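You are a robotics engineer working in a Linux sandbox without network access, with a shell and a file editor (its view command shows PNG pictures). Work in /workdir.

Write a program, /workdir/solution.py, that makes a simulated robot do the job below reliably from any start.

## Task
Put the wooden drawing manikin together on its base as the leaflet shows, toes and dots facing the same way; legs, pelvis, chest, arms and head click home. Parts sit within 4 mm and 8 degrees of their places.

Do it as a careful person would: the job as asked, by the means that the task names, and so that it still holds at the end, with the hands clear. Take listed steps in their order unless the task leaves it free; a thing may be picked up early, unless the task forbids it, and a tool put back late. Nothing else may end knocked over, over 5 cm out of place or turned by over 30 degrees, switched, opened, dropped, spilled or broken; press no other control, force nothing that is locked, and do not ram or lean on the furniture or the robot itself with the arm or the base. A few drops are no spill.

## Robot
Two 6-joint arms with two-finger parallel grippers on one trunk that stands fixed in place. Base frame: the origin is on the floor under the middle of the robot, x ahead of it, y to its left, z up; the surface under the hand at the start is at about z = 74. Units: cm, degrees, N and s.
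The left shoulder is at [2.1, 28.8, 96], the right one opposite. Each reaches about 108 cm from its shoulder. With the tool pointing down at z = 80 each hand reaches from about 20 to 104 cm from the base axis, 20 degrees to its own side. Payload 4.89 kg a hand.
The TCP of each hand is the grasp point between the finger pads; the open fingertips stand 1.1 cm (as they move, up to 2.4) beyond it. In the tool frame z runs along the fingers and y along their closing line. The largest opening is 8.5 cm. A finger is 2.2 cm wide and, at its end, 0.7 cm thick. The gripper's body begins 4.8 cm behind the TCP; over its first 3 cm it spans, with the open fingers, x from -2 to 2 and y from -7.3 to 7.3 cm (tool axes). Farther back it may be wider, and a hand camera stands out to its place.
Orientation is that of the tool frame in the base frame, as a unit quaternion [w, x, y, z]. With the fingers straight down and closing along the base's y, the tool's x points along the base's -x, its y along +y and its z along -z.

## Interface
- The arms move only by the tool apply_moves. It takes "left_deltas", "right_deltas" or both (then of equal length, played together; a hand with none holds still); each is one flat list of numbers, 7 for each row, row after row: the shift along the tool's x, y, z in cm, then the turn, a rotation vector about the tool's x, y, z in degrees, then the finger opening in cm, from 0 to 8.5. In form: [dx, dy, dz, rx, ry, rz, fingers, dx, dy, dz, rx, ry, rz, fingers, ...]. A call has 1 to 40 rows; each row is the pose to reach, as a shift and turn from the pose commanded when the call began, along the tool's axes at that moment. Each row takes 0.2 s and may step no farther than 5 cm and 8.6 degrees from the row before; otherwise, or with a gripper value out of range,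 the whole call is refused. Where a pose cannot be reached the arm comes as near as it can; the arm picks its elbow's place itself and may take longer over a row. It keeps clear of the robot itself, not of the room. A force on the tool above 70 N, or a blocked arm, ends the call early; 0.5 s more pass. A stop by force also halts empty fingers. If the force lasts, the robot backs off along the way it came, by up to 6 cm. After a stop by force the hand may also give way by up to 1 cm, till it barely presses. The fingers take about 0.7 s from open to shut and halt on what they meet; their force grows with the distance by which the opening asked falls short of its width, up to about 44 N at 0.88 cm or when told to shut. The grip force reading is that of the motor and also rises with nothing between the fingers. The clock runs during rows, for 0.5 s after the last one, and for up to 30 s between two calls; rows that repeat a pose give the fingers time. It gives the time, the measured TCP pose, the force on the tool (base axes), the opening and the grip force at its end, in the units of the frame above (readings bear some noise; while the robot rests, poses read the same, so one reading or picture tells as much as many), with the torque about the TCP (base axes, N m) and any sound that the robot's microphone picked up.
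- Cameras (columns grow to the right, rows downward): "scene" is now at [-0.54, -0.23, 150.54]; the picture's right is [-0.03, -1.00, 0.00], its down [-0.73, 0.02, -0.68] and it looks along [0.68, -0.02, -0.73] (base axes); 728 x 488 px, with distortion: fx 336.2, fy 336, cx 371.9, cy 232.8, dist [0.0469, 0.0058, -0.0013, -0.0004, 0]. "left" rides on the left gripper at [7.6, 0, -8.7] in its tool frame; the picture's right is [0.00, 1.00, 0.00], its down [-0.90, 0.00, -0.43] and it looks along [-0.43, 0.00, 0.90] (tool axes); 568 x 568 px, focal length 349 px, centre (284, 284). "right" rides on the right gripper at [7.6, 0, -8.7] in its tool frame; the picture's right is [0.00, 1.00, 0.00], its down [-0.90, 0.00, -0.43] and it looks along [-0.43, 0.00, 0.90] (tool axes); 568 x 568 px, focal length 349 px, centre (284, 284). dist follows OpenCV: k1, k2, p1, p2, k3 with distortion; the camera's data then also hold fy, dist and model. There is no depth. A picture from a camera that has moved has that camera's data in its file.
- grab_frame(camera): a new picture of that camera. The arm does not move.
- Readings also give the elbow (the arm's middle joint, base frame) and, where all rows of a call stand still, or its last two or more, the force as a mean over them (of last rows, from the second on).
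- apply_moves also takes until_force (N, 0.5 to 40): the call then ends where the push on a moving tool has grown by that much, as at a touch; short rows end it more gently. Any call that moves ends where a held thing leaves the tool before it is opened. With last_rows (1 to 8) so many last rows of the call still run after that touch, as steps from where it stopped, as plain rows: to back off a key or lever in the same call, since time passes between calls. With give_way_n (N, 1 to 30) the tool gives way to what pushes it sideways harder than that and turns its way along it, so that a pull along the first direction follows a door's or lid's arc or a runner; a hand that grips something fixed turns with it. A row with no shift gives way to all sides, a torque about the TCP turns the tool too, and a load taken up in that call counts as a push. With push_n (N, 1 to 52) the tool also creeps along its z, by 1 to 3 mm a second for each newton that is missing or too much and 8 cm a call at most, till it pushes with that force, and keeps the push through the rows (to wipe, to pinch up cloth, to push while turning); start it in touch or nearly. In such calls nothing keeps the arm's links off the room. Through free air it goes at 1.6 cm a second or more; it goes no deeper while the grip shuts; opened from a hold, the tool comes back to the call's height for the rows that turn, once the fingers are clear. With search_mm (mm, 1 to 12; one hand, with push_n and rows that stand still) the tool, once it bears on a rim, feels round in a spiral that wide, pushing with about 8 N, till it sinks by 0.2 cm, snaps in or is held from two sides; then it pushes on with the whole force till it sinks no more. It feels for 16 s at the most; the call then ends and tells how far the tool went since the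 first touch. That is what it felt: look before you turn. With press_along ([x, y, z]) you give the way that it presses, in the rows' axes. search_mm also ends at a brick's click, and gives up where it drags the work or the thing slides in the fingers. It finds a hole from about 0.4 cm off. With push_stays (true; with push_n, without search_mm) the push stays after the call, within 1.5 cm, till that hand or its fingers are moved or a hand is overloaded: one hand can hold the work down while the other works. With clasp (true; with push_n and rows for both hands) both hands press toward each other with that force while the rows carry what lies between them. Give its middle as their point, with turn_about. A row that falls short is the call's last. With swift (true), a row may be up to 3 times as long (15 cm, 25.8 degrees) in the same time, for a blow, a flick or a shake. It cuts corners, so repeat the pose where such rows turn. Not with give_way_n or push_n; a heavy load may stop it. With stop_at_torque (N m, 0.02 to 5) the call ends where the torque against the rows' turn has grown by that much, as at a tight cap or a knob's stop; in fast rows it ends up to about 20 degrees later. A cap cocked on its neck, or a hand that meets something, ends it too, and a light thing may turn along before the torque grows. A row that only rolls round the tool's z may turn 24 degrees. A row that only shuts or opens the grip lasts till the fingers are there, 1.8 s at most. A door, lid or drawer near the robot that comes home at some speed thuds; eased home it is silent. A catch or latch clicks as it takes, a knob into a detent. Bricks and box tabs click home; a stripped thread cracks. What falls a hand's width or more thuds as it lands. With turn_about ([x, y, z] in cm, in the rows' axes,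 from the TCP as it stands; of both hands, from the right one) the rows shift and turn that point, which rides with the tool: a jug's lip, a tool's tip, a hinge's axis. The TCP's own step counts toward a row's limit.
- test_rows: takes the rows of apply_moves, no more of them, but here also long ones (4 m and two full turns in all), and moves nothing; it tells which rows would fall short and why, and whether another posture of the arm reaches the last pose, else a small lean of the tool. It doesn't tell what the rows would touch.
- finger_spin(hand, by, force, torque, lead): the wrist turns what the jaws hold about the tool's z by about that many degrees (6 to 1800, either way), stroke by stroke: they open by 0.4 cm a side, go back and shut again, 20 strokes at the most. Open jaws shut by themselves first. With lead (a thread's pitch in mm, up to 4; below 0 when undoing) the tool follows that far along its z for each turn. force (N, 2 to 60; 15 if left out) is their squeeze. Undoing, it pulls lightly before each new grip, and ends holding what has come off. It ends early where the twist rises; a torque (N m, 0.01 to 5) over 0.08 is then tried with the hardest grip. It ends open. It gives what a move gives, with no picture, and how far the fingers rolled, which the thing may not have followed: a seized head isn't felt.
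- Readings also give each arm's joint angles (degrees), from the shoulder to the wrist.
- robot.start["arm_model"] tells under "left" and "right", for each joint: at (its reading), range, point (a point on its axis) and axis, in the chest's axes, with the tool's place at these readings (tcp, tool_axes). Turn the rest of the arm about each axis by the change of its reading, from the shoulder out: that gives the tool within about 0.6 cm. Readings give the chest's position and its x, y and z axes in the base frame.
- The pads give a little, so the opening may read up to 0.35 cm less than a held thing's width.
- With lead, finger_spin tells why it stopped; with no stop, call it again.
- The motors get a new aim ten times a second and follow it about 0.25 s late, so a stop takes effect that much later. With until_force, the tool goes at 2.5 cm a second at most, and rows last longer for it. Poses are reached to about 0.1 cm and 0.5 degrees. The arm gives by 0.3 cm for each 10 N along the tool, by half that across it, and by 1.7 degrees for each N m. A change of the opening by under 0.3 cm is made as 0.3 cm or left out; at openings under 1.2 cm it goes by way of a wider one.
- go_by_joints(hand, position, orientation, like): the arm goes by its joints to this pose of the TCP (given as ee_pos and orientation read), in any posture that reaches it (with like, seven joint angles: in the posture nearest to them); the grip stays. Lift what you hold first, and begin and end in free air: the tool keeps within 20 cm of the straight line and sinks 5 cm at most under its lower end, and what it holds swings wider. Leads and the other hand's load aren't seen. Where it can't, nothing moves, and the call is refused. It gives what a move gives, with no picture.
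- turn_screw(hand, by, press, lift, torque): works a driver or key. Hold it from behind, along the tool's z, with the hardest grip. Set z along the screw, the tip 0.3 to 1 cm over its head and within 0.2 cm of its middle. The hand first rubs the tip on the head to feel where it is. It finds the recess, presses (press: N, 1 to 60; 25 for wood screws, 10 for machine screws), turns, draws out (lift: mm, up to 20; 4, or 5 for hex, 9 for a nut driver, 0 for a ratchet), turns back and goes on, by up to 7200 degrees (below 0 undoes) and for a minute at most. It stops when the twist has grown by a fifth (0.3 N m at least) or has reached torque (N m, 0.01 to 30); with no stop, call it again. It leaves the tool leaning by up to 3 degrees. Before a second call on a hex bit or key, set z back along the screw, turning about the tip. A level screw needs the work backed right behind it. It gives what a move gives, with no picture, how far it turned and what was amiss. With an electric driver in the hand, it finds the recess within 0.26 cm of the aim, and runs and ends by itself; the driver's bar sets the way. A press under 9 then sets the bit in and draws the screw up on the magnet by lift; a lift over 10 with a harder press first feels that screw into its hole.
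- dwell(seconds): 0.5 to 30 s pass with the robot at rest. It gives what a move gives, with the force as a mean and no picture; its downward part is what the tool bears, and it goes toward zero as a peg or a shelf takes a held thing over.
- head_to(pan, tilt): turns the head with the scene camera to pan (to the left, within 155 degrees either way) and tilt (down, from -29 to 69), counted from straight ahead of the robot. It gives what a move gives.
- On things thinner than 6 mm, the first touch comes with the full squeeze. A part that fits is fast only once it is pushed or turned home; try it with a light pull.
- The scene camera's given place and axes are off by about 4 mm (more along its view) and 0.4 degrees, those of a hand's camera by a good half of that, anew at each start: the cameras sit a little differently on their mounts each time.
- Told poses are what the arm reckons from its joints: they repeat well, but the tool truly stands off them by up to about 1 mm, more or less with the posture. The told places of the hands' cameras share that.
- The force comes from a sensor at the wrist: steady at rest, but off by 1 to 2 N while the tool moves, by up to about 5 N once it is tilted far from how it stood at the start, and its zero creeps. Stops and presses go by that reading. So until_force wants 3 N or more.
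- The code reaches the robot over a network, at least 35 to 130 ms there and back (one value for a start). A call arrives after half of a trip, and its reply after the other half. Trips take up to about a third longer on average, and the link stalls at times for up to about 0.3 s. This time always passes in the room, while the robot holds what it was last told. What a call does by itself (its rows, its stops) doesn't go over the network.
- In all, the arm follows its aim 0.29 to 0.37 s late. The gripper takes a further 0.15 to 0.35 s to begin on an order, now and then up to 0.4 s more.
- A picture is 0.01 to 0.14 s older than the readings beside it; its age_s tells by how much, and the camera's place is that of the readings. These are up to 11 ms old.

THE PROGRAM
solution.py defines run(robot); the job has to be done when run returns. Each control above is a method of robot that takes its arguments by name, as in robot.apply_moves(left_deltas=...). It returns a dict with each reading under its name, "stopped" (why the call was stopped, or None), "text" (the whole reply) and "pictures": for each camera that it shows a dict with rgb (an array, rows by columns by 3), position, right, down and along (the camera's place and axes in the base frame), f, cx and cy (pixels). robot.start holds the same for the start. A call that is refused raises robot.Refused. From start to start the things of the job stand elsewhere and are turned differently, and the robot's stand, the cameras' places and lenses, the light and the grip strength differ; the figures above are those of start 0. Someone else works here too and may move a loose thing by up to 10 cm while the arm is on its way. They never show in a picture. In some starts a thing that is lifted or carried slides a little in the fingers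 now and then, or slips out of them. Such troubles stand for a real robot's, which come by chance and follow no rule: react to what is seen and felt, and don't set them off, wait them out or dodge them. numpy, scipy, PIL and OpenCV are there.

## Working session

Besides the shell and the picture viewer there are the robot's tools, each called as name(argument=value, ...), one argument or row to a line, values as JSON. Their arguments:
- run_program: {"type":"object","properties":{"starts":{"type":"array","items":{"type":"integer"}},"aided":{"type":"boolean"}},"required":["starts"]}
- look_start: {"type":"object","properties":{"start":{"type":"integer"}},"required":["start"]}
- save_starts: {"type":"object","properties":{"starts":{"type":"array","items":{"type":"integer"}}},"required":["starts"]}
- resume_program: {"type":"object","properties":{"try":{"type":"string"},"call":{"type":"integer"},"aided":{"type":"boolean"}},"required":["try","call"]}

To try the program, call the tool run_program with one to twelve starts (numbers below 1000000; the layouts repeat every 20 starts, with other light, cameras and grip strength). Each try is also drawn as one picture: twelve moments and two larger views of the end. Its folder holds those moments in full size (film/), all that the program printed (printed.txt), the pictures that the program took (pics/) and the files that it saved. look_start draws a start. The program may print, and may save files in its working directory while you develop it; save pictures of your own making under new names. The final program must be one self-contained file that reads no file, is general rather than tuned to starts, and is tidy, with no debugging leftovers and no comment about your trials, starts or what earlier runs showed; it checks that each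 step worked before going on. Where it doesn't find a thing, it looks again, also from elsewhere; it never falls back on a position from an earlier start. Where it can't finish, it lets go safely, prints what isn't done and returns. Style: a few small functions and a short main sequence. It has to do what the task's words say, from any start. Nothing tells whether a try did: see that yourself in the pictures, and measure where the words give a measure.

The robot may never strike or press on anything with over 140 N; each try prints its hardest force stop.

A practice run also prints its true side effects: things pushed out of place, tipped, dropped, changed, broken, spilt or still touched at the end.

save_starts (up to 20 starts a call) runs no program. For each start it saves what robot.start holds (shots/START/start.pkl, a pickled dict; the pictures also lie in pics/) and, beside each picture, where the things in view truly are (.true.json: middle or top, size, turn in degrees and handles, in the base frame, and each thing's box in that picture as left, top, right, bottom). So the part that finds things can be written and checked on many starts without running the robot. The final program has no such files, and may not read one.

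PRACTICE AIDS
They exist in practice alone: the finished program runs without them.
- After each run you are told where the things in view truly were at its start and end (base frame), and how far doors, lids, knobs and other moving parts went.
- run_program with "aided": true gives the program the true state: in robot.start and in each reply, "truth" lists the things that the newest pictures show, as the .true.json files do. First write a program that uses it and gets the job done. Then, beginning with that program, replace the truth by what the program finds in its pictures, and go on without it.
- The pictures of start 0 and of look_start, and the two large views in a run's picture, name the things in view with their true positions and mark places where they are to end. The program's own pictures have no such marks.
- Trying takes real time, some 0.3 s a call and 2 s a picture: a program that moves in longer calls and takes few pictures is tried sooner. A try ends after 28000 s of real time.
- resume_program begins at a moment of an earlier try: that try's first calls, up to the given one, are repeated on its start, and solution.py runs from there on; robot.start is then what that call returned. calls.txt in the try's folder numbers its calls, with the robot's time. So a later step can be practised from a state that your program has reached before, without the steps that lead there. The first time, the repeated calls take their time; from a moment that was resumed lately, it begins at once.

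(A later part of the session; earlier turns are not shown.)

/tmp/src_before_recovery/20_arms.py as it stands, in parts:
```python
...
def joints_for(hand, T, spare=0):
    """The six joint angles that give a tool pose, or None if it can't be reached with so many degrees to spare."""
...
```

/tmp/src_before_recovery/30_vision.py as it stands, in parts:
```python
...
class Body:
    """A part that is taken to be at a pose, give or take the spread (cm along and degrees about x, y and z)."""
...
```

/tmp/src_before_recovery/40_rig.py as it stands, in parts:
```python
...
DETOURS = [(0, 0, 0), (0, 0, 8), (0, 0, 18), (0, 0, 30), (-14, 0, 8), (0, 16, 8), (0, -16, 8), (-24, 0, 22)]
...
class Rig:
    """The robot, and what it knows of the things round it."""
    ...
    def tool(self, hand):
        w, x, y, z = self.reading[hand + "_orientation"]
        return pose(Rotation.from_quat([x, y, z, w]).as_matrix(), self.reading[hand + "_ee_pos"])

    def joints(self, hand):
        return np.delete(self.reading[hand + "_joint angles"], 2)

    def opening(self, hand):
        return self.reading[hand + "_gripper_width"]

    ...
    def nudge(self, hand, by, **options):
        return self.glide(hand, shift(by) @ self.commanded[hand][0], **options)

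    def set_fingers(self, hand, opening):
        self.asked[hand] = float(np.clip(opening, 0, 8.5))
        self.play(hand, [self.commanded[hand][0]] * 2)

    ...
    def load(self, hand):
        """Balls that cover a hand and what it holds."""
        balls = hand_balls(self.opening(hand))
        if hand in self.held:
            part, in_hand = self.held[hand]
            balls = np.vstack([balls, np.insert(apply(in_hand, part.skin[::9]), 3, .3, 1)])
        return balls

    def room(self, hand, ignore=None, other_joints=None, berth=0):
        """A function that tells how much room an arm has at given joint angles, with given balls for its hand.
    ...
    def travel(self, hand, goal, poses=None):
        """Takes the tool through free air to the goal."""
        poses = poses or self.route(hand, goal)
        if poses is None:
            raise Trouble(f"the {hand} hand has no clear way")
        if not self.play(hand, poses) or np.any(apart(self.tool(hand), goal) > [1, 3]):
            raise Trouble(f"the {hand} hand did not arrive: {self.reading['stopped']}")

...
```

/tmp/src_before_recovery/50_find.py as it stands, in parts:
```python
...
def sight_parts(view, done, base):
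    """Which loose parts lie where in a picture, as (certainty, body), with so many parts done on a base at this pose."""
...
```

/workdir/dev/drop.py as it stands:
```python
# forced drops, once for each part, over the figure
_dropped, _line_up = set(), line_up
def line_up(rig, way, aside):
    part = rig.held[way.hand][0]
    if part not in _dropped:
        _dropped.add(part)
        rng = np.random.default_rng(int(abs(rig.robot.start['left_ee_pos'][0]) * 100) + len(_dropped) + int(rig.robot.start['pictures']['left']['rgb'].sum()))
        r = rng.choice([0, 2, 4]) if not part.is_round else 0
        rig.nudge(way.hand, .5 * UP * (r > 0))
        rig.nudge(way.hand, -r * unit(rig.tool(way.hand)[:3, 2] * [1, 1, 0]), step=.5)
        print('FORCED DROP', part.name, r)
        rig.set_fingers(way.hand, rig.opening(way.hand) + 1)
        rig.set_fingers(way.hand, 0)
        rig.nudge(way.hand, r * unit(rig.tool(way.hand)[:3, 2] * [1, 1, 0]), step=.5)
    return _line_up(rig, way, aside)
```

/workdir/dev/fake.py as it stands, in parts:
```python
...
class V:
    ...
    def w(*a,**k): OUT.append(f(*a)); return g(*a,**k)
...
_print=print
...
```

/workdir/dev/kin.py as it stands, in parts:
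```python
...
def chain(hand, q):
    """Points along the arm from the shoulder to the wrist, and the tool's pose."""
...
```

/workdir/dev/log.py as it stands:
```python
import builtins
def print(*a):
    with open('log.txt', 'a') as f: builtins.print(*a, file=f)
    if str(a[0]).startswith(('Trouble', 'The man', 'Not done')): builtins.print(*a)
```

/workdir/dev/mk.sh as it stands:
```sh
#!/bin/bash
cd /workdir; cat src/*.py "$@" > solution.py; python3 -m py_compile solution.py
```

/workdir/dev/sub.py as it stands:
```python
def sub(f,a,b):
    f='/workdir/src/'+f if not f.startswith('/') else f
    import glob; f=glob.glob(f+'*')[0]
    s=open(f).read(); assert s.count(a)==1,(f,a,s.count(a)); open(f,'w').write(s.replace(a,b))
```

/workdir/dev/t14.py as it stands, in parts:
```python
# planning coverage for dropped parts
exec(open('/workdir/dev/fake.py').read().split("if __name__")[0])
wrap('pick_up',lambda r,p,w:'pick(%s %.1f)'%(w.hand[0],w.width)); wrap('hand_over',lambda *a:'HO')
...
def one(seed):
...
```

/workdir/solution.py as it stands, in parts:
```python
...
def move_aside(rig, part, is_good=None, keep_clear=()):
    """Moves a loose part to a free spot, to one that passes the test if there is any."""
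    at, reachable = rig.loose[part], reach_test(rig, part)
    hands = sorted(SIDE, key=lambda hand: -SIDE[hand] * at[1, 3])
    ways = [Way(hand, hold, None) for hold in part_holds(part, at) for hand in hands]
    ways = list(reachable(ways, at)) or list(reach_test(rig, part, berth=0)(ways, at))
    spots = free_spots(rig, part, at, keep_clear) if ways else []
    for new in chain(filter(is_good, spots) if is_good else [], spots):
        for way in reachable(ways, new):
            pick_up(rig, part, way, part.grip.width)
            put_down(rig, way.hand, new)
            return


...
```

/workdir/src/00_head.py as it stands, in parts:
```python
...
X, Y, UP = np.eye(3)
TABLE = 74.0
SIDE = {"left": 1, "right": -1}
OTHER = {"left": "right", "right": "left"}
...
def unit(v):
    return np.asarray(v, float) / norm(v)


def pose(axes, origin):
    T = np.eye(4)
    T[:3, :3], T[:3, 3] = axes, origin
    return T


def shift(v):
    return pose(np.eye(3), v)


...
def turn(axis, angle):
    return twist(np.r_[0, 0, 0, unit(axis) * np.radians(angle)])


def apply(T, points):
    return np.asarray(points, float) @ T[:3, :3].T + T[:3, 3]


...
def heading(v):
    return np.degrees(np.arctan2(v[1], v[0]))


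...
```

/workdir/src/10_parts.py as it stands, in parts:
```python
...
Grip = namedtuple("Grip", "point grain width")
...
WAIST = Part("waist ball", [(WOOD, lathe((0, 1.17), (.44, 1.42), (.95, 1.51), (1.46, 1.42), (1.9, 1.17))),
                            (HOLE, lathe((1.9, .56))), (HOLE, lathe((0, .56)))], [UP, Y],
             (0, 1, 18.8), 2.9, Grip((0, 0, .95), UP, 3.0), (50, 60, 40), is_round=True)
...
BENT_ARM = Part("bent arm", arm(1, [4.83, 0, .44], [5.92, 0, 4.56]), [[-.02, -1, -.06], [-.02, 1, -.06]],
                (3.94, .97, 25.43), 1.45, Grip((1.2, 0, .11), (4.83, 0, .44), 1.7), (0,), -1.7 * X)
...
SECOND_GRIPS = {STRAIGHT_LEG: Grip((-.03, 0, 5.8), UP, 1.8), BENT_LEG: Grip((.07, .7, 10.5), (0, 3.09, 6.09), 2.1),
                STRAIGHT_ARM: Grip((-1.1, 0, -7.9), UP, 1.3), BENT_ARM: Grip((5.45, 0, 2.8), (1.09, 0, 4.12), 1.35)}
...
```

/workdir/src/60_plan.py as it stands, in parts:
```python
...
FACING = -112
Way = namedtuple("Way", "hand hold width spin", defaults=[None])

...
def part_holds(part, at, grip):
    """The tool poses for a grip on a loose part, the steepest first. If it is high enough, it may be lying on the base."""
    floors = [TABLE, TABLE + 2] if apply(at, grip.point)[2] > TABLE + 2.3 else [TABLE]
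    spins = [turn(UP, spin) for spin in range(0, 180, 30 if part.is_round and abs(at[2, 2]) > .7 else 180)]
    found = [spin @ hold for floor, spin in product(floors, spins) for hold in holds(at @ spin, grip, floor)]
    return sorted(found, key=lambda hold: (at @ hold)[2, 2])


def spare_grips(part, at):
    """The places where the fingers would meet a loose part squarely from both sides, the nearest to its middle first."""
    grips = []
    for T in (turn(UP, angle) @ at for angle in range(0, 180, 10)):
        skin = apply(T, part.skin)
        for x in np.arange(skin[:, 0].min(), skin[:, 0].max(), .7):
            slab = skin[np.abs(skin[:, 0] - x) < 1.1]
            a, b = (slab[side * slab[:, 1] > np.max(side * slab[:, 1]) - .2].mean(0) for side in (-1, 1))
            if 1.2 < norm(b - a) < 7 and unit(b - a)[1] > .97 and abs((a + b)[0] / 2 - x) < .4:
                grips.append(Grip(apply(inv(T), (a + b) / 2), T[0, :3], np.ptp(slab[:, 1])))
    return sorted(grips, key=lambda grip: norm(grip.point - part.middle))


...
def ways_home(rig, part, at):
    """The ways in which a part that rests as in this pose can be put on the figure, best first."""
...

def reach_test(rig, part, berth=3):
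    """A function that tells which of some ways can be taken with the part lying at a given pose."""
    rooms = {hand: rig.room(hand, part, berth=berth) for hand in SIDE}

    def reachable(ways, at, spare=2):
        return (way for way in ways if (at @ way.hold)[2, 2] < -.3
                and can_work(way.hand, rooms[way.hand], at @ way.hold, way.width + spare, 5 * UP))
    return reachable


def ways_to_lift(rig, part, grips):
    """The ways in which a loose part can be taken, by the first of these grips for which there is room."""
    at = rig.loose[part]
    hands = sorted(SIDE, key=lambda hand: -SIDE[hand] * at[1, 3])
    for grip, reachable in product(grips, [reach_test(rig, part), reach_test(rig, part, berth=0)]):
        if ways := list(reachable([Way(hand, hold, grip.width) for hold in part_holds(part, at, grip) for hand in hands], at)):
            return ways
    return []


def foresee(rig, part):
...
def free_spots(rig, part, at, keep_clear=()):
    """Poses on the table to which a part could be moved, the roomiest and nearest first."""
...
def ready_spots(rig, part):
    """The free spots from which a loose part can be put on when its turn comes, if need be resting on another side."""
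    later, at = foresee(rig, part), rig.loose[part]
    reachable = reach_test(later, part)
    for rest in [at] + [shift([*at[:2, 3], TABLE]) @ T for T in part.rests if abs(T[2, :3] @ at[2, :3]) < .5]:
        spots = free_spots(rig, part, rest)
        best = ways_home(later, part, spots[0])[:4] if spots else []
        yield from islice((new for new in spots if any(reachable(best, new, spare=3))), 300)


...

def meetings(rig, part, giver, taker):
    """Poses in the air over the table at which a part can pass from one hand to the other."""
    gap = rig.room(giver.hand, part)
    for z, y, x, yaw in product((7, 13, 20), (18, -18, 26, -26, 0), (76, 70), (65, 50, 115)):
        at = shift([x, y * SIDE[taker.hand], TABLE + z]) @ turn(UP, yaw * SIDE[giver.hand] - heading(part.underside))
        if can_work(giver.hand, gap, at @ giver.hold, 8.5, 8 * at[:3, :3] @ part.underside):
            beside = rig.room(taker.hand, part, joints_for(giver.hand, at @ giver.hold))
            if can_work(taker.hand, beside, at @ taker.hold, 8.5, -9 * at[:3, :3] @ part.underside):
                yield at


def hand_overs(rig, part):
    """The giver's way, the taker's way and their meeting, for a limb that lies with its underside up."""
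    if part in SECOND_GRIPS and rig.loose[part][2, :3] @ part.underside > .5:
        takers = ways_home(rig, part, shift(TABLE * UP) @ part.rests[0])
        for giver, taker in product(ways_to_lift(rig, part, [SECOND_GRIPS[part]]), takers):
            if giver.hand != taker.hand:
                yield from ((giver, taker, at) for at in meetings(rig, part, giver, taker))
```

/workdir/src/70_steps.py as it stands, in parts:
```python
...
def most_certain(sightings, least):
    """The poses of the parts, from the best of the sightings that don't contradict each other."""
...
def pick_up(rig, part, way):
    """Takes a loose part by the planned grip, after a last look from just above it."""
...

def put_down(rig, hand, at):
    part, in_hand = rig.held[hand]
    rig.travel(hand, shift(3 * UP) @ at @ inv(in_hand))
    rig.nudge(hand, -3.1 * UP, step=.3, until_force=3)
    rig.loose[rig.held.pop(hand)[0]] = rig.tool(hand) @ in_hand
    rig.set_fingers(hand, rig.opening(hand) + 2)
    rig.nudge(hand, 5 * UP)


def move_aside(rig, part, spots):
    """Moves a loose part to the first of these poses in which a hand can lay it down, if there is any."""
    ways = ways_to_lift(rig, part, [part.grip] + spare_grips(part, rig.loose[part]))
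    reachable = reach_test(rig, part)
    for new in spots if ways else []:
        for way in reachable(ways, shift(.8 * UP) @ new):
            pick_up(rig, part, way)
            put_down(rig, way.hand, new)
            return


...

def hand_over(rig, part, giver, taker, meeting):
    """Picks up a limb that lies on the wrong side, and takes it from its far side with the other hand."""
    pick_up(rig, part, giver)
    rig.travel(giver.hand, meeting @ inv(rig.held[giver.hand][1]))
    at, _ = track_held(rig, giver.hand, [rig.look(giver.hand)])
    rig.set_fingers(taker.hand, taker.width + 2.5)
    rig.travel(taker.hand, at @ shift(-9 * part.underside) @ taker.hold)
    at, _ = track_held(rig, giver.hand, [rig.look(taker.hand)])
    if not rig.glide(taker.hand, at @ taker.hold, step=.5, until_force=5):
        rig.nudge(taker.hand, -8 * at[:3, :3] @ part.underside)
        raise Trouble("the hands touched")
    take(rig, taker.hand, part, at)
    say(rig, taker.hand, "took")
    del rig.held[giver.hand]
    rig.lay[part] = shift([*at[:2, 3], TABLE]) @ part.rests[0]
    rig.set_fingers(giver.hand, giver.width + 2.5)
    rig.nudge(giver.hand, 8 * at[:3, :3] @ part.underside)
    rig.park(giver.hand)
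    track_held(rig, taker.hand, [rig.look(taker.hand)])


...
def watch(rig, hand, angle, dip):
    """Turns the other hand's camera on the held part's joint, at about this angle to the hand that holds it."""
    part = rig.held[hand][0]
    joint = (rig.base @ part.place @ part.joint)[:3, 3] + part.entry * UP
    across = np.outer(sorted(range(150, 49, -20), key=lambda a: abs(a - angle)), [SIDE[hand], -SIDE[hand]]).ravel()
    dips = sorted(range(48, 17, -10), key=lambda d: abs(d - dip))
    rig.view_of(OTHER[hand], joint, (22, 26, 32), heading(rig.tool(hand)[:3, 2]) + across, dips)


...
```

```bash
cd /workdir && cat > /tmp/ed.py <<'EOF'
import sys; sys.path.insert(0,'/workdir/dev')
from sub import sub
sub('60','''            slab = skin[np.abs(skin[:, 0] - x) < 1.1]
            a, b = (slab[side * slab[:, 1] > np.max(side * slab[:, 1]) - .2].mean(0) for side in (-1, 1))
            if 1.2 < norm(b - a) < 7 and unit(b - a)[1] > .97 and abs((a + b)[0] / 2 - x) < .4:
                grips.append(Grip(apply(inv(T), (a + b) / 2), T[0, :3], np.ptp(slab[:, 1])))
''','''            slab, around = (skin[np.abs(skin[:, 0] - x) < half] for half in (.7, 1.5))
            a, b = (slab[side * slab[:, 1] > np.max(side * slab[:, 1]) - .15].mean(0) for side in (-1, 1))
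            width = np.ptp(around[:, 1])
            if 1.2 < width < min(7, norm(b - a) + .5) and unit(b - a)[1] > .97:
                grips.append(Grip(apply(inv(T), (a + b) / 2), T[0, :3], width))
''')
sub('60','''def hand_overs(rig, part):
    """The giver's way, the taker's way and their meeting, for a limb that lies with its underside up."""
    if part in SECOND_GRIPS and rig.loose[part][2, :3] @ part.underside > .5:
        takers = ways_home(rig, part, shift(TABLE * UP) @ part.rests[0])
        for giver, taker in product(ways_to_lift(rig, part, [SECOND_GRIPS[part]]), takers):
            if giver.hand != taker.hand:
                yield from ((giver, taker, at) for at in meetings(rig, part, giver, taker))''','')
s=open('/workdir/src/60_plan.py').read().rstrip()+'\n'; open('/workdir/src/60_plan.py','w').write(s)
sub('60','''def reach_test(''','''def ways_across(rig, part, at):
    """For a limb that rests with its underside up: the ways to pick it up, and those in which another hand can take it."""
    if part not in SECOND_GRIPS or at[2, :3] @ part.underside < .5:
        return [], []
    grip, takers = SECOND_GRIPS[part], ways_home(rig, part, shift(TABLE * UP) @ part.rests[0])
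    hands = sorted({OTHER[way.hand] for way in takers})
    return [Way(hand, hold, grip.width) for hold in part_holds(part, at, grip) for hand in hands], takers


def reach_test(''')
sub('60','''        best = ways_home(later, part, spots[0])[:4] if spots else []
''','''        best = spots and ways_home(later, part, spots[0])[:4] + ways_across(later, part, spots[0])[0][:4]
''')
sub('60','''def ways_to_lift(rig, part, grips):
    """The ways in which a loose part can be taken, by the first of these grips for which there is room."""
    at = rig.loose[part]
    hands = sorted(SIDE, key=lambda hand: -SIDE[hand] * at[1, 3])
    for grip, reachable in product(grips, [reach_test(rig, part), reach_test(rig, part, berth=0)]):
''','''def ways_to_lift(rig, part):
    """The ways in which a loose part can be taken, by the first grip for which there is room."""
    at, tests = rig.loose[part], [reach_test(rig, part), reach_test(rig, part, berth=0)]
    hands = sorted(SIDE, key=lambda hand: -SIDE[hand] * at[1, 3])
    for grip, reachable in product([part.grip] + spare_grips(part, at), tests):
''')
sub('70','''    ways = ways_to_lift(rig, part, [part.grip] + spare_grips(part, rig.loose[part]))
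    reachable = reach_test(rig, part)
''','''    ways, reachable = ways_to_lift(rig, part), reach_test(rig, part)
''')
sub('70','''        at = rig.loose[part]
        for way in reach_test(rig, part)(ways_home(rig, part, at), at):
            pick_up(rig, part, way)
            return way
        for giver, taker, meeting in hand_overs(rig, part):
            hand_over(rig, part, giver, taker, meeting)
            return taker
''','''        at, reachable = rig.loose[part], reach_test(rig, part)
        for way in reachable(ways_home(rig, part, at), at):
            pick_up(rig, part, way)
            return way
        givers, takers = ways_across(rig, part, at)
        for giver, taker in product(reachable(givers, at), takers):
            for meeting in meetings(rig, part, giver, taker) if giver.hand != taker.hand else []:
                hand_over(rig, part, giver, taker, meeting)
                return taker
''')
EOF
python3 /tmp/ed.py; cat > /tmp/t.py <<'EOF'
exec(open('/workdir/dev/t14.py').read().split("\nif __name__")[0])
_r=Rig.route
def route(s,h,g):
    r=_r(s,h,g)
    if r is None and h in s.held:
        gap=s.room(h,None,s.joints(OTHER[h])); b=s.load(h)
        _print(' start',s.tool(h)[:3,3],s.tool(h)[:3,2],s.joints(h).round(),gap(s.joints(h),b),'goal',g[:3,3],g[:3,2],joints_for(h,g).round(),gap(joints_for(h,g),b),'base',s.base[:2,3])
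        for T in (s.tool(h),g): _print([round(gap(joints_for(h,shift(by)@T),b),1) for by in DETOURS+[-9*T[:3,2]]])
    return r
Rig.route=route
for s in (6,54,62,13,21,45,69,43): one(s)
EOF
python3 /tmp/t.py | cut -c1-330
```

```text
6 ok  L4 SA rim [0 1 0] [ 6. -4.] cpu 5 mvSA pick(l 1.4) down[0 1 0] HO pick(l 1.3) SA:r7(22/-90/28)
 start [84.516  9.932 81.839] [ 0.377 -0.192 -0.906] [ 11.  51.  76. 151.  83. -14.] 2.5365829532954236 goal [ 71.961 -12.482  79.826] [ 0.377 -0.192 -0.906] [ 31.  53.  74. 152.  92.   4.] 3.046753924366797 base [73.  3.]
[np.float64(2.5), np.float64(2.7), np.float64(5.1), np.float64(8.8), np.float64(2.4), np.float64(9.0), np.float64(-0.2), np.float64(3.6), np.float64(2.2)]
[np.float64(3.0), np.float64(7.5), np.float64(15.8), np.float64(15.8), np.float64(11.0), np.float64(-1.5), np.float64(11.0), np.float64(15.8), np.float64(7.2)]
54 BAD L3 SA near [ 0 -1  0] [10. 12.] cpu 2 mvSA pick(l 1.4) !!! Trouble('the left hand has no clear way') travel<put_down<put_down<move_aside<w
62 ok  L4 SA near [0 1 0] [14. -1.] cpu 3 mvSA pick(r 1.4) down[0 1 0] HO pick(l 1.3) SA:r7(22/-90/28)
13 ok  L8 BA near [0 1 0] [16.  1.] cpu 2 mvBA pick(r 1.7) down[0 1 0] HO pick(l 1.4) BA:r-4(22/-90/28)
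21 ok  L3 BA near [0 1 0] [13.  3.] cpu 4 mvBA pick(r 1.7) down[0 1 0] HO pick(l 1.4) BA:r-4(22/-90/28)
45 ok  L9 BA near [0 1 0] [  9. -17.] cpu 2 mvBA pick(r 1.7) down[0 1 0] HO pick(l 1.4) BA:r-4(22/-90/28)
69 ok  L0 BA near [0 1 0] [16. -8.] cpu 4 mvBA pick(r 1.7) down[0 1 0] HO pick(l 1.4) BA:r-4(22/-90/28)
43 BAD L5 WB rim [0 1 0] [ 8. -1.] cpu 10 mvWB pick(r 3.0) down[0 1 0] mvWB pick(r 3.0) down[0 1 0] mvWB pick(r 3.0) down[0 1 0] mvWB pick(r 3.0) down[0 1 0] !!! Trouble('no grip was found for the waist ball') fetch<put_on<one
```

```bash
cd /workdir && cat > /tmp/ed.py <<'EOF'
import sys; sys.path.insert(0,'/workdir/dev')
from sub import sub
sub('40','''(0, 0, 30), (-14''','''(0, 0, 30), (0, 0, 40), (-14''')
EOF
python3 /tmp/ed.py; cat > /tmp/t.py <<'EOF'
exec(open('/workdir/dev/t14.py').read().split("\nif __name__")[0])
one(54); rig=one(43); at=rig.loose[WAIST]; _print(at, rig.base[:2,3])
W=ways_to_lift(rig,WAIST); _print([(w.hand[0],w.hold[2,2].round(2)) for w in W])
EOF
python3 /tmp/t.py | cut -c1-830
```

```text
54 ok  L3 SA near [ 0 -1  0] [10. 12.] cpu 2 mvSA pick(l 1.4) down[ 0 -1  0] pick(r 1.4) SA:r7(22/-90/28)
43 BAD L5 WB rim [0 1 0] [ 8. -1.] cpu 11 mvWB pick(r 3.0) down[0 1 0] mvWB pick(r 3.0) down[0 1 0] mvWB pick(r 3.0) down[0 1 0] mvWB pick(r 3.0) down[0 1 0] !!! Trouble('no grip was found for the waist ball') fetch<put_on<one
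[[ -0.707   0.     -0.707  80.672]
 [ -0.707   0.      0.707 -12.672]
 [  0.      1.      0.     75.51 ]
 [  0.      0.      0.      1.   ]] [73.  3.]
[('r', np.float64(0.0)), ('r', np.float64(0.0)), ('r', np.float64(-0.09)), ('r', np.float64(0.09)), ('r', np.float64(0.09)), ('r', np.float64(-0.09)), ('r', np.float64(-0.17)), ('r', np.float64(0.17)), ('r', np.float64(0.17)), ('r', np.float64(-0.17)), ('r', np.float64(0.26)), ('r', np.float64(0.26)), ('r', np.float64(-0.26)), ('r', np.float64(0.34)), ('r', np.float64(0.34)), ('r', np.float64(-0.34)), ('r', np.float64(0.42)), ('r', np.float64(0.42)), ('r', np.float64(-0.42)), ('r', np.float64(0.5)), ('r', np.float64(0.5)), ('r', np.float64(0.57)), ('r', np.float64(0.57)), ('r', np.float64(0.64)), ('r', np.float64(0.64))]
```

```bash
cd /workdir && cat > /tmp/ed.py <<'EOF'
import sys; sys.path.insert(0,'/workdir/dev')
from sub import sub
sub('70','''        move_aside(rig, part, chain(ready_spots(rig, part), free_spots(rig, part, at)))
''','''        crosswise = pose((turn(UP, 90) @ at)[:3, :3], at[:3, 3])
        move_aside(rig, part, chain(ready_spots(rig, part), free_spots(rig, part, crosswise)))
''')
EOF
python3 /tmp/ed.py; export OMP_NUM_THREADS=1; (timeout 570 python3 dev/t14.py 43 100-220 > /tmp/a.txt 2>&1 &  timeout 570 python3 dev/t14.py 220-340 > /tmp/b.txt 2>&1; wait); cat /tmp/a.txt /tmp/b.txt | wc -l; cat /tmp/a.txt /tmp/b.txt | grep -v ' ok ' | cut -c1-230
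```

```text
241
142 BAD L0 SA rim [ 0 -1  0] [6. 7.] cpu 8 mvSA pick(r 1.4) !!! Trouble('the right hand has no clear way') travel<pick_up<w<move_aside<w
174 BAD L3 SA near [0 1 0] [13. -1.] cpu 2 HO pick(l 1.3) !!! Trouble('the left hand has no clear way') travel<hand_over<w<fetch<put_on
203 BAD L3 WB rim [0 1 0] [6. 5.] cpu 12 mvWB pick(l 3.0) down[0 1 0] mvWB pick(l 3.0) down[0 1 0] mvWB pick(l 3.0) down[0 1 0] mvWB pick(l 3.0) down[0 0 1] !!! Trouble('no grip was found for the waist ball') fetch<put_on<one
229 BAD L5 BA on [0 1 0] [1. 1.] cpu 27 mvBA pick(l 2.2) down[0 1 0] mvBA pick(l 1.7) down[0 1 0] mvBA pick(l 1.7) down[0 1 0] mvBA pick(l 1.7) down[0 1 0] !!! Trouble('no grip was found for the bent arm') fetch<put_on<one
267 BAD L5 WB rim [0 1 0] [8. 2.] cpu 12 mvWB pick(r 3.0) down[0 1 0] mvWB pick(r 3.0) down[0 1 0] mvWB pick(r 3.0) down[0 1 0] mvWB pick(r 3.0) down[0 0 1] !!! Trouble('no grip was found for the waist ball') fetch<put_on<one
278 BAD L5 SA rim [0 1 0] [9. 3.] cpu 3 mvSA pick(r 1.4) !!! Trouble('the right hand has no clear way') travel<put_down<put_down<move_aside<w
283 BAD L1 WB rim [0 1 0] [ 8. -0.] cpu 13 mvWB pick(r 1.9) down[0 1 0] mvWB pick(r 3.0) down[0 1 0] mvWB pick(r 3.0) down[0 1 0] mvWB pick(r 3.0) down[0 1 0] !!! Trouble('no grip was found for the waist ball') fetch<put_on<one
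302 BAD L8 SA near [0 1 0] [14.  6.] cpu 2 HO pick(l 1.3) !!! Trouble('the left hand has no clear way') travel<hand_over<w<fetch<put_on
310 BAD L1 SA on [0 1 0] [2. 0.] cpu 5 mvSA pick(r 1.6) !!! Trouble('the right hand has no clear way') travel<put_down<put_down<move_aside<w
317 BAD L2 BA rim [0 1 0] [ 8. -6.] cpu 9 mvBA pick(r 1.7) down[0 1 0] mvBA pick(r 1.7) down[0 1 0] mvBA pick(r 1.7) down[0 1 0] mvBA pick(r 1.7) down[0 1 0] !!! Trouble('no grip was found for the bent arm') fetch<put_on<one
335 BAD L1 H rim [0 1 0] [8. 2.] cpu 34 mvH mvH mvH mvH !!! Trouble('no grip was found for the head') fetch<put_on<one
```

```bash
cd /workdir && cat > /tmp/ed.py <<'EOF'
import sys; sys.path.insert(0,'/workdir/dev')
from sub import sub
s=open('/workdir/src/70_steps.py').read()
a=s.index('def put_down'); b=s.index('def move_aside')
s=s[:a]+'''def put_down(rig, hand, spots):
    """Lays the held part down in one of these poses to which there is a clear way, else where it lay before."""
    part, in_hand = rig.held[hand]
    reachable, ways = reach_test(rig, part), [Way(hand, inv(in_hand), rig.opening(hand))]
    spots = (at for at in spots if any(reachable(ways, shift(1.5 * UP) @ at)))
    for at in chain(islice(spots, 0, 150, 15), [rig.lay[part]]):
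        if poses := rig.route(hand, shift(3 * UP) @ at @ inv(in_hand)):
            rig.travel(hand, poses[-1], poses)
            break
    height = apply(rig.tool(hand) @ in_hand, part.skin)[:, 2].min() - TABLE
    rig.nudge(hand, -(height + .1) * UP, step=.3, until_force=3)
    rig.loose[rig.held.pop(hand)[0]] = rig.tool(hand) @ in_hand
    rig.set_fingers(hand, rig.opening(hand) + 2)
    rig.nudge(hand, 5 * UP)


'''+s[b:]
open('/workdir/src/70_steps.py','w').write(s)
sub('70','''put_down(rig, way.hand, new)''','''put_down(rig, way.hand, chain([new], spots))''')
sub('70','''                part, in_hand = rig.held[hand]
                reachable, ways = reach_test(rig, part), [Way(hand, inv(in_hand), rig.opening(hand))]
                spots = (at for at in free_spots(rig, part, rig.lay[part]) if any(reachable(ways, shift(1.5 * UP) @ at)))
                put_down(rig, hand, next(spots, rig.lay[part]))
''','''                part = rig.held[hand][0]
                put_down(rig, hand, free_spots(rig, part, rig.lay[part]))
''')
EOF
python3 /tmp/ed.py; cat > /tmp/t.py <<'EOF'
exec(open('/workdir/dev/t14.py').read().split("\nif __name__")[0])
for s in (278,310): one(s)
for s in (229,317):
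  rig=one(s); p=BENT_ARM; at=rig.loose[p]; _print(at[:3,3], heading(at[:3,0]), rig.base[:2,3])
  G,T=ways_across(rig,p,at); _print(len(G),len(T),len(list(reach_test(rig,p)(G,at))), len(list(ready_spots(rig,p))), len(ways_home(rig,p,at)))
  _print([tuple(T[:2,3].round().astype(int).tolist()) for T in list(ready_spots(rig,p))[:300:15]])
EOF
python3 /tmp/t.py | cut -c1-330
```

```text
278 ok  L5 SA rim [0 1 0] [9. 3.] cpu 5 mvSA pick(r 1.4) down[0 1 0] HO pick(l 1.3) SA:r7(22/-90/28)
310 ok  L1 SA on [0 1 0] [2. 0.] cpu 9 mvSA pick(r 1.6) down[0 1 0] mvSA pick(r 1.4) down[0 1 0] HO pick(l 1.3) SA:r7(22/-90/28)
229 BAD L5 BA on [0 1 0] [1. 1.] cpu 17 mvBA pick(l 2.2) down[0 1 0] mvBA pick(l 1.7) down[0 1 0] mvBA pick(l 1.7) down[0 1 0] mvBA pick(l 1.7) down[0 1 0] !!! Trouble('no grip was found for the bent arm') fetch<put_on<one
[80.78  15.032 74.908] 0.0915674192801429 [73.  3.]
58 6 24 300 0
[(81, 15), (71, 17), (73, 24), (73, 18), (81, 18), (83, 19), (87, 6), (61, -21), (59, -20), (63, -21), (67, -15), (67, -18), (71, 16), (65, 13), (80, 13), (72, 18), (82, 18), (76, 21), (88, 21), (84, 15)]
317 BAD L2 BA rim [0 1 0] [ 8. -6.] cpu 7 mvBA pick(r 1.7) down[0 1 0] mvBA pick(r 1.7) down[0 1 0] mvBA pick(r 1.7) down[0 1 0] mvBA pick(r 1.7) down[0 1 0] !!! Trouble('no grip was found for the bent arm') fetch<put_on<one
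[ 71.666 -24.698  74.908] 154.09156741928015 [73.  3.]
58 6 2 300 0
[(72, -25), (78, 17), (90, 14), (71, 19), (79, 17), (73, 20), (67, 23), (85, 16), (71, 26), (76, 15), (73, 28), (84, 22), (86, 20), (90, 14), (80, 20), (82, 8), (81, 24), (72, 22), (75, 22), (84, 26)]
```

```bash
cd /workdir && cat > /tmp/ed.py <<'EOF'
import sys; sys.path.insert(0,'/workdir/dev')
from sub import sub
f='/workdir/src/60_plan.py'; s=open(f).read()
a=s.index('def meetings'); meet=s[a:].rstrip()+'\n\n\n'; s=s[:a].rstrip()+'\n'
a=s.index('def ways_across'); b=s.index('def reach_test')
s=s[:a]+meet+'''def ways_on(rig, part, at):
    """The ways home, and after them, for a limb with its underside up, those in which the other hand takes it over."""
    yield from ways_home(rig, part, at)
    if part in SECOND_GRIPS and at[2, :3] @ part.underside > .5:
        grip, takers = SECOND_GRIPS[part], ways_home(rig, part, shift(TABLE * UP) @ part.rests[0])
        for giver in (Way(hand, hold, grip.width) for hold in part_holds(part, at, grip) for hand in SIDE):
            yield from islice((giver._replace(taker=taker, meeting=meeting) for taker in takers if taker.hand != giver.hand
                               for meeting in meetings(rig, part, giver, taker)), 1)


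'''+s[b:]
open(f,'w').write(s)
sub('60','"hand hold width spin", defaults=[None])','"hand hold width spin taker meeting", defaults=[None] * 3)')
sub('60','''spots and ways_home(later, part, spots[0])[:4] + ways_across(later, part, spots[0])[0][:4]''','''spots and list(islice(ways_on(later, part, spots[0]), 4))''')
sub('70','''        at, reachable = rig.loose[part], reach_test(rig, part)
        for way in reachable(ways_home(rig, part, at), at):
            pick_up(rig, part, way)
            return way
        givers, takers = ways_across(rig, part, at)
        for giver, taker in product(reachable(givers, at), takers):
            for meeting in meetings(rig, part, giver, taker) if giver.hand != taker.hand else []:
                hand_over(rig, part, giver, taker, meeting)
                return taker
''','''        at = rig.loose[part]
        for way in reach_test(rig, part)(ways_on(rig, part, at), at):
            pick_up(rig, part, way)
            if way.taker:
                hand_over(rig, part, way, way.taker)
            return way.taker or way
''')
sub('70','''def hand_over(rig, part, giver, taker, meeting):
    """Picks up a limb that lies on the wrong side, and takes it from its far side with the other hand."""
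    pick_up(rig, part, giver)
    rig.travel(giver.hand, meeting @''','''def hand_over(rig, part, giver, taker):
    """Takes a limb that lay on the wrong side out of one hand, from its far side, with the other."""
    rig.travel(giver.hand, giver.meeting @''')
EOF
python3 /tmp/ed.py; export OMP_NUM_THREADS=1; (timeout 570 python3 dev/t14.py 229 317 400-480 > /tmp/a.txt 2>&1 &  timeout 570 python3 dev/fake.py 0 1 2 3 4 5 6 7 8 9 > /tmp/b.txt 2>&1; wait); cat /tmp/a.txt | wc -l; head -2 /tmp/a.txt; grep -v ' ok ' /tmp/a.txt| cut -c1-230; cut -c1-330 /tmp/b.txt
```

```text
82
229 ok  L5 BA on [0 1 0] [1. 1.] cpu 52 mvBA pick(l 2.2) down[0 1 0] pick(l 1.4) HO BA:r-4(22/-90/28)
317 ok  L2 BA rim [0 1 0] [ 8. -6.] cpu 25 mvBA pick(r 1.7) down[0 1 0] pick(l 1.4) HO BA:r-4(22/-90/28)
0 None [73.  3.] cpu 29 t 667 n 235 minx 60 (edge 57) maxz 111 slide SL:r46(22/-90/28) BL:r42(22/-90/18) mvP mvC mvSA P:l34(22/110/28) WB:l50(22/110/18) C:l45(22/130/28) BA:r-4(22/-90/28) SA:r-8(22/-90/28) H:r44(22/-110/28)
1 None [78.  3.] cpu 12 t 675 n 242 minx 64 (edge 68) maxz 113 mvP slide SL:r46(22/-90/28) BL:r42(22/-90/18) mvC mvSA mvP P:l34(22/110/28) WB:l50(22/110/18) C:l45(22/130/28) BA:r-4(22/-90/28) SA:r7(22/-90/28) H:l44(22/110/28)
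2 None [73.  3.] cpu 12 t 666 n 236 minx 67 (edge 63) maxz 111 slide SL:r46(22/-90/28) BL:r42(22/-90/18) mvP mvSA mvH P:l34(22/110/28) WB:l50(22/110/18) C:l45(22/130/28) BA:r-4(22/-90/28) SA:r-8(22/-90/28) H:r44(22/-110/28)
3 None [73.  3.] cpu 13 t 688 n 237 minx 64 (edge 60) maxz 111 slide SL:r46(22/-90/28) BL:r42(22/-90/18) mvP mvSA mvH P:l34(22/110/28) WB:l50(22/110/18) C:l45(22/130/28) BA:r-4(22/-90/28) SA:r-3(22/-90/28) H:l44(22/110/28)
4 None [73.  3.] cpu 14 t 612 n 217 minx 64 (edge 62) maxz 111 slide SL:r46(22/-90/28) BL:r42(22/-90/18) mvP mvSA P:l29(22/90/28) WB:l50(22/110/18) C:l45(22/130/28) BA:r-4(22/-90/28) SA:r-3(22/-90/28) H:r44(22/-110/28)
5 None [73.  3.] cpu 21 t 698 n 247 minx 59 (edge 57) maxz 111 slide SL:r46(22/-90/28) BL:r42(22/-90/18) mvP mvC mvSA mvH P:l24(22/90/28) WB:r50(22/-110/18) C:l45(22/130/28) BA:r-4(22/-90/28) SA:r7(22/-90/28) H:l44(22/110/28)
6 None [74.  6.] cpu 16 t 620 n 218 minx 62 (edge 60) maxz 110 slide SL:r46(22/-90/28) BL:r42(22/-90/18) mvP mvSA P:l24(22/90/38) WB:l50(22/110/18) C:l45(22/130/28) BA:r-4(22/-90/28) SA:r7(22/-90/28) H:l44(22/110/28)
7 None [73.  3.] cpu 14 t 652 n 231 minx 59 (edge 58) maxz 111 slide SL:r46(22/-90/28) BL:r42(22/-90/18) mvC mvSA mvH P:l34(22/110/28) WB:r50(22/-110/18) C:l45(22/130/28) BA:r-4(22/-90/28) SA:r-8(22/-90/28) H:r44(22/-110/28)
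8 None [73. -1.] cpu 21 t 653 n 229 minx 62 (edge 61) maxz 111 slide SL:r46(22/-90/28) BL:r42(22/-90/18) mvP mvC mvSA P:l34(22/110/28) WB:l50(22/110/18) C:l45(22/130/28) BA:r-4(22/-90/28) SA:r7(22/-90/28) H:r44(22/-110/28)
9 None [73.  3.] cpu 16 t 652 n 232 minx 62 (edge 58) maxz 111 slide SL:r46(22/-90/28) BL:r42(22/-90/18) mvP mvSA mvH P:l24(22/90/28) WB:r50(22/-110/18) C:l45(22/130/28) BA:r-4(22/-90/28) SA:r-8(22/-90/28) H:l44(22/110/28)
```

```bash
cd /workdir && cat > /tmp/ed.py <<'EOF'
import sys; sys.path.insert(0,'/workdir/dev')
from sub import sub
sub('70','''    """Makes sure from close by which way a loose part lies, and where."""''','''    """Makes sure from close by which way a loose part lies, and where: on the table, or higher up on something."""''')
sub('70','''    sightings = [s for view in views for s in sight_parts(view, rig.done, rig.base)]
    bodies = [Body(part, body.at, (1, 1, .5, 5, 5, 15)) for _, body in sightings if body.part is part]
''','''    sightings = [sight_parts(view, rig.done, rig.base) for view in views]
    bodies = [Body(part, shift(nearer * (view.camera - body.at)[:3, 3]) @ body.at, (1, 1, .5, 5, 5, 15))
              for view, seen in zip(views, sightings) for _, body in seen if body.part is part for nearer in (0, .08)]
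''')
sub('70','''most_certain(sightings, .8), part''','''most_certain(chain(*sightings), .8), part''')
EOF
python3 /tmp/ed.py; dev/mk.sh dev/dbg.py dev/log.py dev/drop.py; du -sh runs; df -h . | tail -1
```

```text
6.2G	runs
/dev/vda        252G  7.7G   74G  10% /
```

run_program(
  starts=[40,65,68,69,42,43],
  aided=true,
)

```text
start 40: the program ran to its end; ended at 1455 s after 664 calls; force stops 0; side effects: none; picture: runs/028_start40/film.png
truly, at the start (base frame, cm): manikin base middle [63.1, -8.2, 74.9], turned -161.0 degrees; waist ball middle [90.1, 18.0, 74.9], turned -12.0 degrees; straight leg middle [59.8, -27.9, 75.1], turned -92.0 degrees; bent leg middle [63.8, 14.6, 75.1], turned -106.0 degrees; pelvis block middle [76.9, -19.1, 75.1], turned -11.0 degrees; chest block middle [85.5, 3.0, 75.7], turned -131.0 degrees; straight arm middle [78.1, 15.9, 74.7], turned -107.0 degrees; bent arm middle [69.8, -34.8, 74.6], turned -110.0 degrees; manikin head middle [84.0, -32.1, 75.4], turned -139.0 degrees
truly, at the end (base frame, cm): manikin base middle [73.2, 3.3, 74.9], turned -20.0 degrees; waist ball middle [73.6, 4.3, 93.7], turned 54.0 degrees; straight leg middle [74.5, 2.8, 83.0], turned -20.0 degrees; bent leg middle [71.4, 2.5, 83.0], turned -19.0 degrees; pelvis block middle [73.6, 4.3, 92.9], turned -20.0 degrees; chest block middle [73.6, 4.3, 98.4], turned -20.0 degrees; straight arm middle [70.2, 5.6, 93.9], turned -23.0 degrees; bent arm middle [79.4, 2.1, 102.4], turned -20.0 degrees; manikin head middle [73.6, 4.3, 103.1], turned -124.0 degrees; crayon box middle [68.0, 58.5, 74.8], turned 7.0 degrees; red mailer right inner wall middle [68.7, 67.6, 74.1], turned to 0.0 degrees (shut 90.0, open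 0.0); red mailer right front ear middle [61.0, 74.3, 74.1], turned to -0.0 degrees (shut 90.0, open 0.0); red mailer right wall top middle [68.7, 70.5, 74.1], turned to -0.0 degrees (shut 90.0, open 0.0); nib box middle [79.0, 58.0, 74.8], turned -100.0 degrees; red mailer right outer wall middle [68.7, 73.5, 74.1], turned to -0.0 degrees (shut 90.0, open 0.0)
truly, parts that move: red mailer right inner wall turns from 90 (shut) to 0 (open) degrees: 0 at the start, 0 to 0 on the way, 0 at the end; red mailer right front ear turns from 90 (shut) to 0 (open) degrees: -0 at the start, -0 to -0 on the way, -0 at the end; red mailer right wall top turns from 90 (shut) to 0 (open) degrees: -0 at the start, -0 to -0 on the way, -0 at the end; red mailer right outer wall turns from 90 (shut) to 0 (open) degrees: -0 at the start, -0 to -0 on the way, -0 at the end
Trouble: the bent leg is no longer in the fingers
Trouble: the bent leg is not in its place
Trouble: the chest is not in its place
Trouble: the bent arm has shifted in the fingers
Trouble: the straight arm is not in its place
The manikin is together.

start 65: the program ran to its end; ended at 1689 s after 700 calls; force stops 0; side effects: mk chest on the floor; picture: runs/028_start65/film.png
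truly, at the start (base frame, cm): manikin base middle [70.4, -1.5, 74.9], turned 162.0 degrees; waist ball middle [89.0, -18.6, 74.9], turned -89.0 degrees; straight leg middle [59.4, -24.5, 75.1], turned -89.0 degrees; bent leg middle [66.2, 24.2, 75.1], turned -88.0 degrees; pelvis block middle [79.3, -16.0, 75.1], turned 147.0 degrees; chest block middle [87.4, 16.6, 75.7], turned 127.0 degrees; straight arm middle [85.6, 25.8, 74.7], turned -88.0 degrees; bent arm middle [67.3, -22.2, 74.6], turned -88.0 degrees; manikin head middle [86.3, -3.2, 75.4], turned -158.0 degrees; leaflet middle [105.2, 10.4, 87.3], turned -89.0 degrees
truly, at the end (base frame, cm): manikin base middle [73.2, 3.6, 74.9], turned -24.0 degrees; waist ball middle [73.5, 4.6, 93.7], turned 80.0 degrees; straight leg middle [74.5, 3.0, 83.0], turned -24.0 degrees; bent leg middle [71.3, 2.9, 83.0], turned -22.0 degrees; pelvis block middle [73.6, 4.5, 92.9], turned -22.0 degrees; straight arm middle [68.4, 17.7, 74.7], turned -34.0 degrees; bent arm middle [67.3, -22.2, 74.6], turned -88.0 degrees; manikin head middle [86.1, -6.0, 75.4], turned 171.0 degrees; crayon box middle [68.0, 63.5, 74.8], turned 7.0 degrees; red mailer right inner wall middle [68.7, 72.6, 74.1], turned to 0.0 degrees (shut 90.0, open 0.0); nib box middle [79.0, 63.0, 74.8], turned -100.0 degrees; red mailer right front ear middle [61.1, 79.3, 74.1], turned to -0.0 degrees (shut 90.0, open 0.0); red mailer right wall top middle [68.7, 75.5, 74.1], turned to -0.0 degrees (shut 90.0, open 0.0)
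truly, parts that move: red mailer right inner wall turns from 90 (shut) to 0 (open) degrees: 0 at the start, 0 to 0 on the way, 0 at the end; red mailer right front ear turns from 90 (shut) to 0 (open) degrees: -0 at the start, -0 to -0 on the way, -0 at the end; red mailer right wall top turns from 90 (shut) to 0 (open) degrees: -0 at the start, -0 to -0 on the way, -0 at the end; red mailer right lid wing turns from 90 (shut) to 0 (open) degrees: 0 at the start, 0 to 0 on the way, 0 at the end; red mailer right outer wall turns from 90 (shut) to 0 (open) degrees: -0 at the start, -0 to -0 on the way, -0 at the end; red mailer right back ear turns from 90 (shut) to 0 (open) degrees: 0 at the start, 0 to 0 on the way, 0 at the end
Trouble: the straight leg is not where it was
Trouble: the straight leg is not in its place
Trouble: the bent leg is not in its place
Trouble: the chest is not in its place
Trouble: the chest is not where it was
Trouble: the chest has not been seen
Trouble: the chest has not been seen
Trouble: the chest has not been seen
Not done: the chest is not on; the bent arm is not on; the straight arm is not on; the head is not on

start 68: the program ran to its end; ended at 1436 s after 610 calls; force stops 0; side effects: none; picture: runs/028_start68/film.png
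truly, at the start (base frame, cm): manikin base middle [81.2, -16.7, 74.9], turned -134.0 degrees; waist ball middle [62.3, -0.9, 74.9], turned 112.0 degrees; straight leg middle [68.1, -40.1, 75.1], turned -53.0 degrees; bent leg middle [69.0, 15.3, 75.1], turned -97.0 degrees; pelvis block middle [98.8, -7.9, 75.1], turned 42.0 degrees; chest block middle [82.5, 8.6, 75.7], turned -63.0 degrees; straight arm middle [87.5, 19.0, 74.7], turned -73.0 degrees; bent arm middle [89.7, -42.0, 74.6], turned -104.0 degrees; manikin head middle [65.8, -23.1, 75.4], turned 127.0 degrees
truly, at the end (base frame, cm): manikin base middle [73.0, -0.9, 74.9], turned -23.0 degrees; waist ball middle [73.3, 0.1, 93.7], turned 11.0 degrees; straight leg middle [74.3, -1.5, 83.0], turned -23.0 degrees; bent leg middle [71.1, -1.7, 83.0], turned -22.0 degrees; pelvis block middle [73.4, 0.0, 92.9], turned -23.0 degrees; chest block middle [74.6, 3.2, 79.4], turned -21.0 degrees; straight arm middle [76.9, -14.9, 74.7], turned -73.0 degrees; bent arm middle [89.7, -42.0, 74.6], turned -104.0 degrees; manikin head middle [65.8, -23.1, 75.4], turned 127.0 degrees; crayon box middle [73.0, 53.5, 74.8], turned 7.0 degrees; red mailer right front ear middle [66.1, 69.3, 74.1], turned to -0.0 degrees (shut 90.0, open 0.0); red mailer right inner wall middle [73.7, 62.6, 74.1], turned to 0.0 degrees (shut 90.0, open 0.0); red mailer right wall top middle [73.7, 65.5, 74.1], turned to -0.0 degrees (shut 90.0, open 0.0); red mailer right outer wall middle [73.7, 68.5, 74.1], turned to -0.0 degrees (shut 90.0, open 0.0)
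truly, parts that move: red mailer right inner wall turns from 90 (shut) to 0 (open) degrees: 0 at the start, 0 to 0 on the way, 0 at the end; red mailer right wall top turns from 90 (shut) to 0 (open) degrees: -0 at the start, -0 to -0 on the way, -0 at the end; red mailer right front ear turns from 90 (shut) to 0 (open) degrees: -0 at the start, -0 to -0 on the way, -0 at the end; red mailer right outer wall turns from 90 (shut) to 0 (open) degrees: -0 at the start, -0 to -0 on the way, -0 at the end; red mailer right back ear turns from 90 (shut) to 0 (open) degrees: 0 at the start, 0 to 0 on the way, 0 at the end; red mailer right lid wing turns from 90 (shut) to 0 (open) degrees: 0 at the start, 0 to 0 on the way, 0 at the end; red mailer tuck flap turns from 90 (shut) to 0 (open) degrees: -0 at the start, -0 to -0 on the way, -0 at the end; red mailer lid turns from 90 (shut) to 0 (open) degrees: -0 at the start, -0 to -0 on the way, -0 at the end
Trouble: the bent leg is not in its place
Trouble: the pelvis is not in its place
Trouble: the waist ball is not in its place
Trouble: the waist ball is no longer in the fingers
Trouble: the chest is not in its place
Trouble: the chest is not where it was
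Trouble: the chest is not where it was
Trouble: the chest is not where it was
Trouble: the chest is not where it was
Not done: the chest is not on; the bent arm is not on; the straight arm is not on; the head is not on

start 69: the program ran to its end; ended at 1387 s after 610 calls; force stops 0; side effects: none; picture: runs/028_start69/film.png
truly, at the start (base frame, cm): manikin base middle [69.3, 8.7, 74.9], turned 79.0 degrees; waist ball middle [62.9, -4.4, 74.9], turned 153.0 degrees; straight leg middle [64.9, -18.7, 75.1], turned -101.0 degrees; bent leg middle [62.0, 27.4, 75.1], turned -99.0 degrees; pelvis block middle [89.5, -19.0, 75.1], turned 52.0 degrees; chest block middle [74.0, 50.1, 75.7], turned -50.0 degrees; straight arm middle [75.7, 27.8, 74.7], turned -91.0 degrees; bent arm middle [78.2, -22.1, 74.6], turned -94.0 degrees; manikin head middle [82.3, 14.7, 75.4], turned 81.0 degrees
truly, at the end (base frame, cm): manikin base middle [73.2, 3.2, 74.9], turned -21.0 degrees; waist ball middle [73.6, 4.2, 93.7], turned -159.0 degrees; straight leg middle [74.5, 2.7, 83.0], turned -21.0 degrees; bent leg middle [71.3, 2.4, 83.0], turned -20.0 degrees; pelvis block middle [73.5, 4.1, 92.9], turned -23.0 degrees; chest block middle [73.5, 4.1, 98.4], turned -22.0 degrees; straight arm middle [65.0, 18.1, 74.7], turned -61.0 degrees; bent arm middle [79.2, 1.8, 102.4], turned -23.0 degrees; manikin head middle [80.0, 21.0, 75.4], turned 141.0 degrees; crayon box middle [68.0, 73.5, 74.8], turned 7.0 degrees
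truly, parts that move: red mailer right inner wall turns from 90 (shut) to 0 (open) degrees: 0 at the start, 0 to 0 on the way, 0 at the end; red mailer right wall top turns from 90 (shut) to 0 (open) degrees: -0 at the start, -0 to -0 on the way, -0 at the end; red mailer right back ear turns from 90 (shut) to 0 (open) degrees: 0 at the start, 0 to 0 on the way, 0 at the end; red mailer right outer wall turns from 90 (shut) to 0 (open) degrees: -0 at the start, -0 to -0 on the way, -0 at the end
Trouble: the bent leg is not in its place
Trouble: the pelvis is not in its place
Trouble: the chest is not in its place
Trouble: the fingers met something beside the chest
Trouble: the right hand has no clear way
Trouble: the bent arm is not where it was
Trouble: the right hand has no clear way
Trouble: the right hand has no clear way
Trouble: the right hand has no clear way
Trouble: the right hand has no clear way
Trouble: the right hand has no clear way
Not done: the straight arm is not on; the head is not on

start 42: the program ran to its end; ended at 1506 s after 638 calls; force stops 0; side effects: none; picture: runs/028_start42/film.png
truly, at the start (base frame, cm): manikin base middle [71.7, 4.3, 74.9], turned -72.0 degrees; waist ball middle [87.7, 10.3, 74.9], turned 54.0 degrees; straight leg middle [68.7, -20.2, 75.1], turned -110.0 degrees; bent leg middle [67.3, 25.0, 75.1], turned -99.0 degrees; pelvis block middle [92.6, -15.4, 75.1], turned -180.0 degrees; chest block middle [86.6, -1.9, 75.7], turned 178.0 degrees; straight arm middle [84.8, 29.8, 74.7], turned -105.0 degrees; bent arm middle [82.9, -27.7, 74.6], turned -51.0 degrees; manikin head middle [82.8, -11.7, 75.4], turned 113.0 degrees
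truly, at the end (base frame, cm): manikin base middle [73.4, 3.0, 74.9], turned -23.0 degrees; waist ball middle [73.8, 3.9, 93.7], turned -1.0 degrees; straight leg middle [74.7, 2.5, 83.0], turned -23.0 degrees; bent leg middle [71.5, 2.3, 83.0], turned -22.0 degrees; pelvis block middle [73.8, 4.0, 92.9], turned -23.0 degrees; chest block middle [73.8, 4.0, 98.4], turned -23.0 degrees; straight arm middle [70.5, 5.3, 93.9], turned -22.0 degrees; bent arm middle [79.5, 1.6, 102.4], turned -22.0 degrees; manikin head middle [73.8, 4.0, 103.1], turned -127.0 degrees; crayon box middle [73.0, 68.5, 74.8], turned 7.0 degrees
Trouble: the base is not where it was
Trouble: the bent leg is not in its place
Trouble: the pelvis is not in its place
Trouble: the straight arm has shifted in the fingers
The manikin is together.

start 43: the program ran to its end; ended at 916 s after 368 calls; force stops 0; side effects: mk pelvis is still touched; picture: runs/028_start43/film.png
truly, at the start (base frame, cm): manikin base middle [67.6, 7.5, 74.9], turned -77.0 degrees; waist ball middle [76.6, 38.2, 74.9], turned 11.0 degrees; straight leg middle [65.0, -14.7, 75.1], turned -92.0 degrees; bent leg middle [64.4, 29.9, 75.1], turned -101.0 degrees; pelvis block middle [90.3, -0.1, 75.1], turned 153.0 degrees; chest block middle [90.9, 18.6, 75.7], turned 177.0 degrees; straight arm middle [84.0, 32.6, 74.7], turned -92.0 degrees; bent arm middle [76.0, -22.0, 74.6], turned -105.0 degrees; manikin head middle [88.7, 6.3, 75.4], turned -84.0 degrees
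truly, at the end (base frame, cm): manikin base middle [73.1, 3.1, 74.9], turned -22.0 degrees; straight leg middle [74.4, 2.6, 83.1], turned -22.0 degrees; bent leg middle [71.2, 2.3, 83.1], turned -20.0 degrees; pelvis block middle [72.0, 20.8, 79.6], turned 149.0 degrees; chest block middle [86.1, 27.0, 75.7], turned 178.0 degrees; bent arm middle [76.0, -22.0, 74.6], turned -105.0 degrees; leaflet middle [108.0, 31.9, 87.3], turned -93.0 degrees
truly, parts that move: red mailer right inner wall turns from 90 (shut) to 0 (open) degrees: 0 at the start, 0 to 0 on the way, 0 at the end
Trouble: the bent leg is not in its place
Trouble: the pelvis is not in its place
Trouble: the left hand did not arrive: None
Not done: the pelvis is not on; the waist ball is not on; the chest is not on; the bent arm is not on; the straight arm is not on; the head is not on
```

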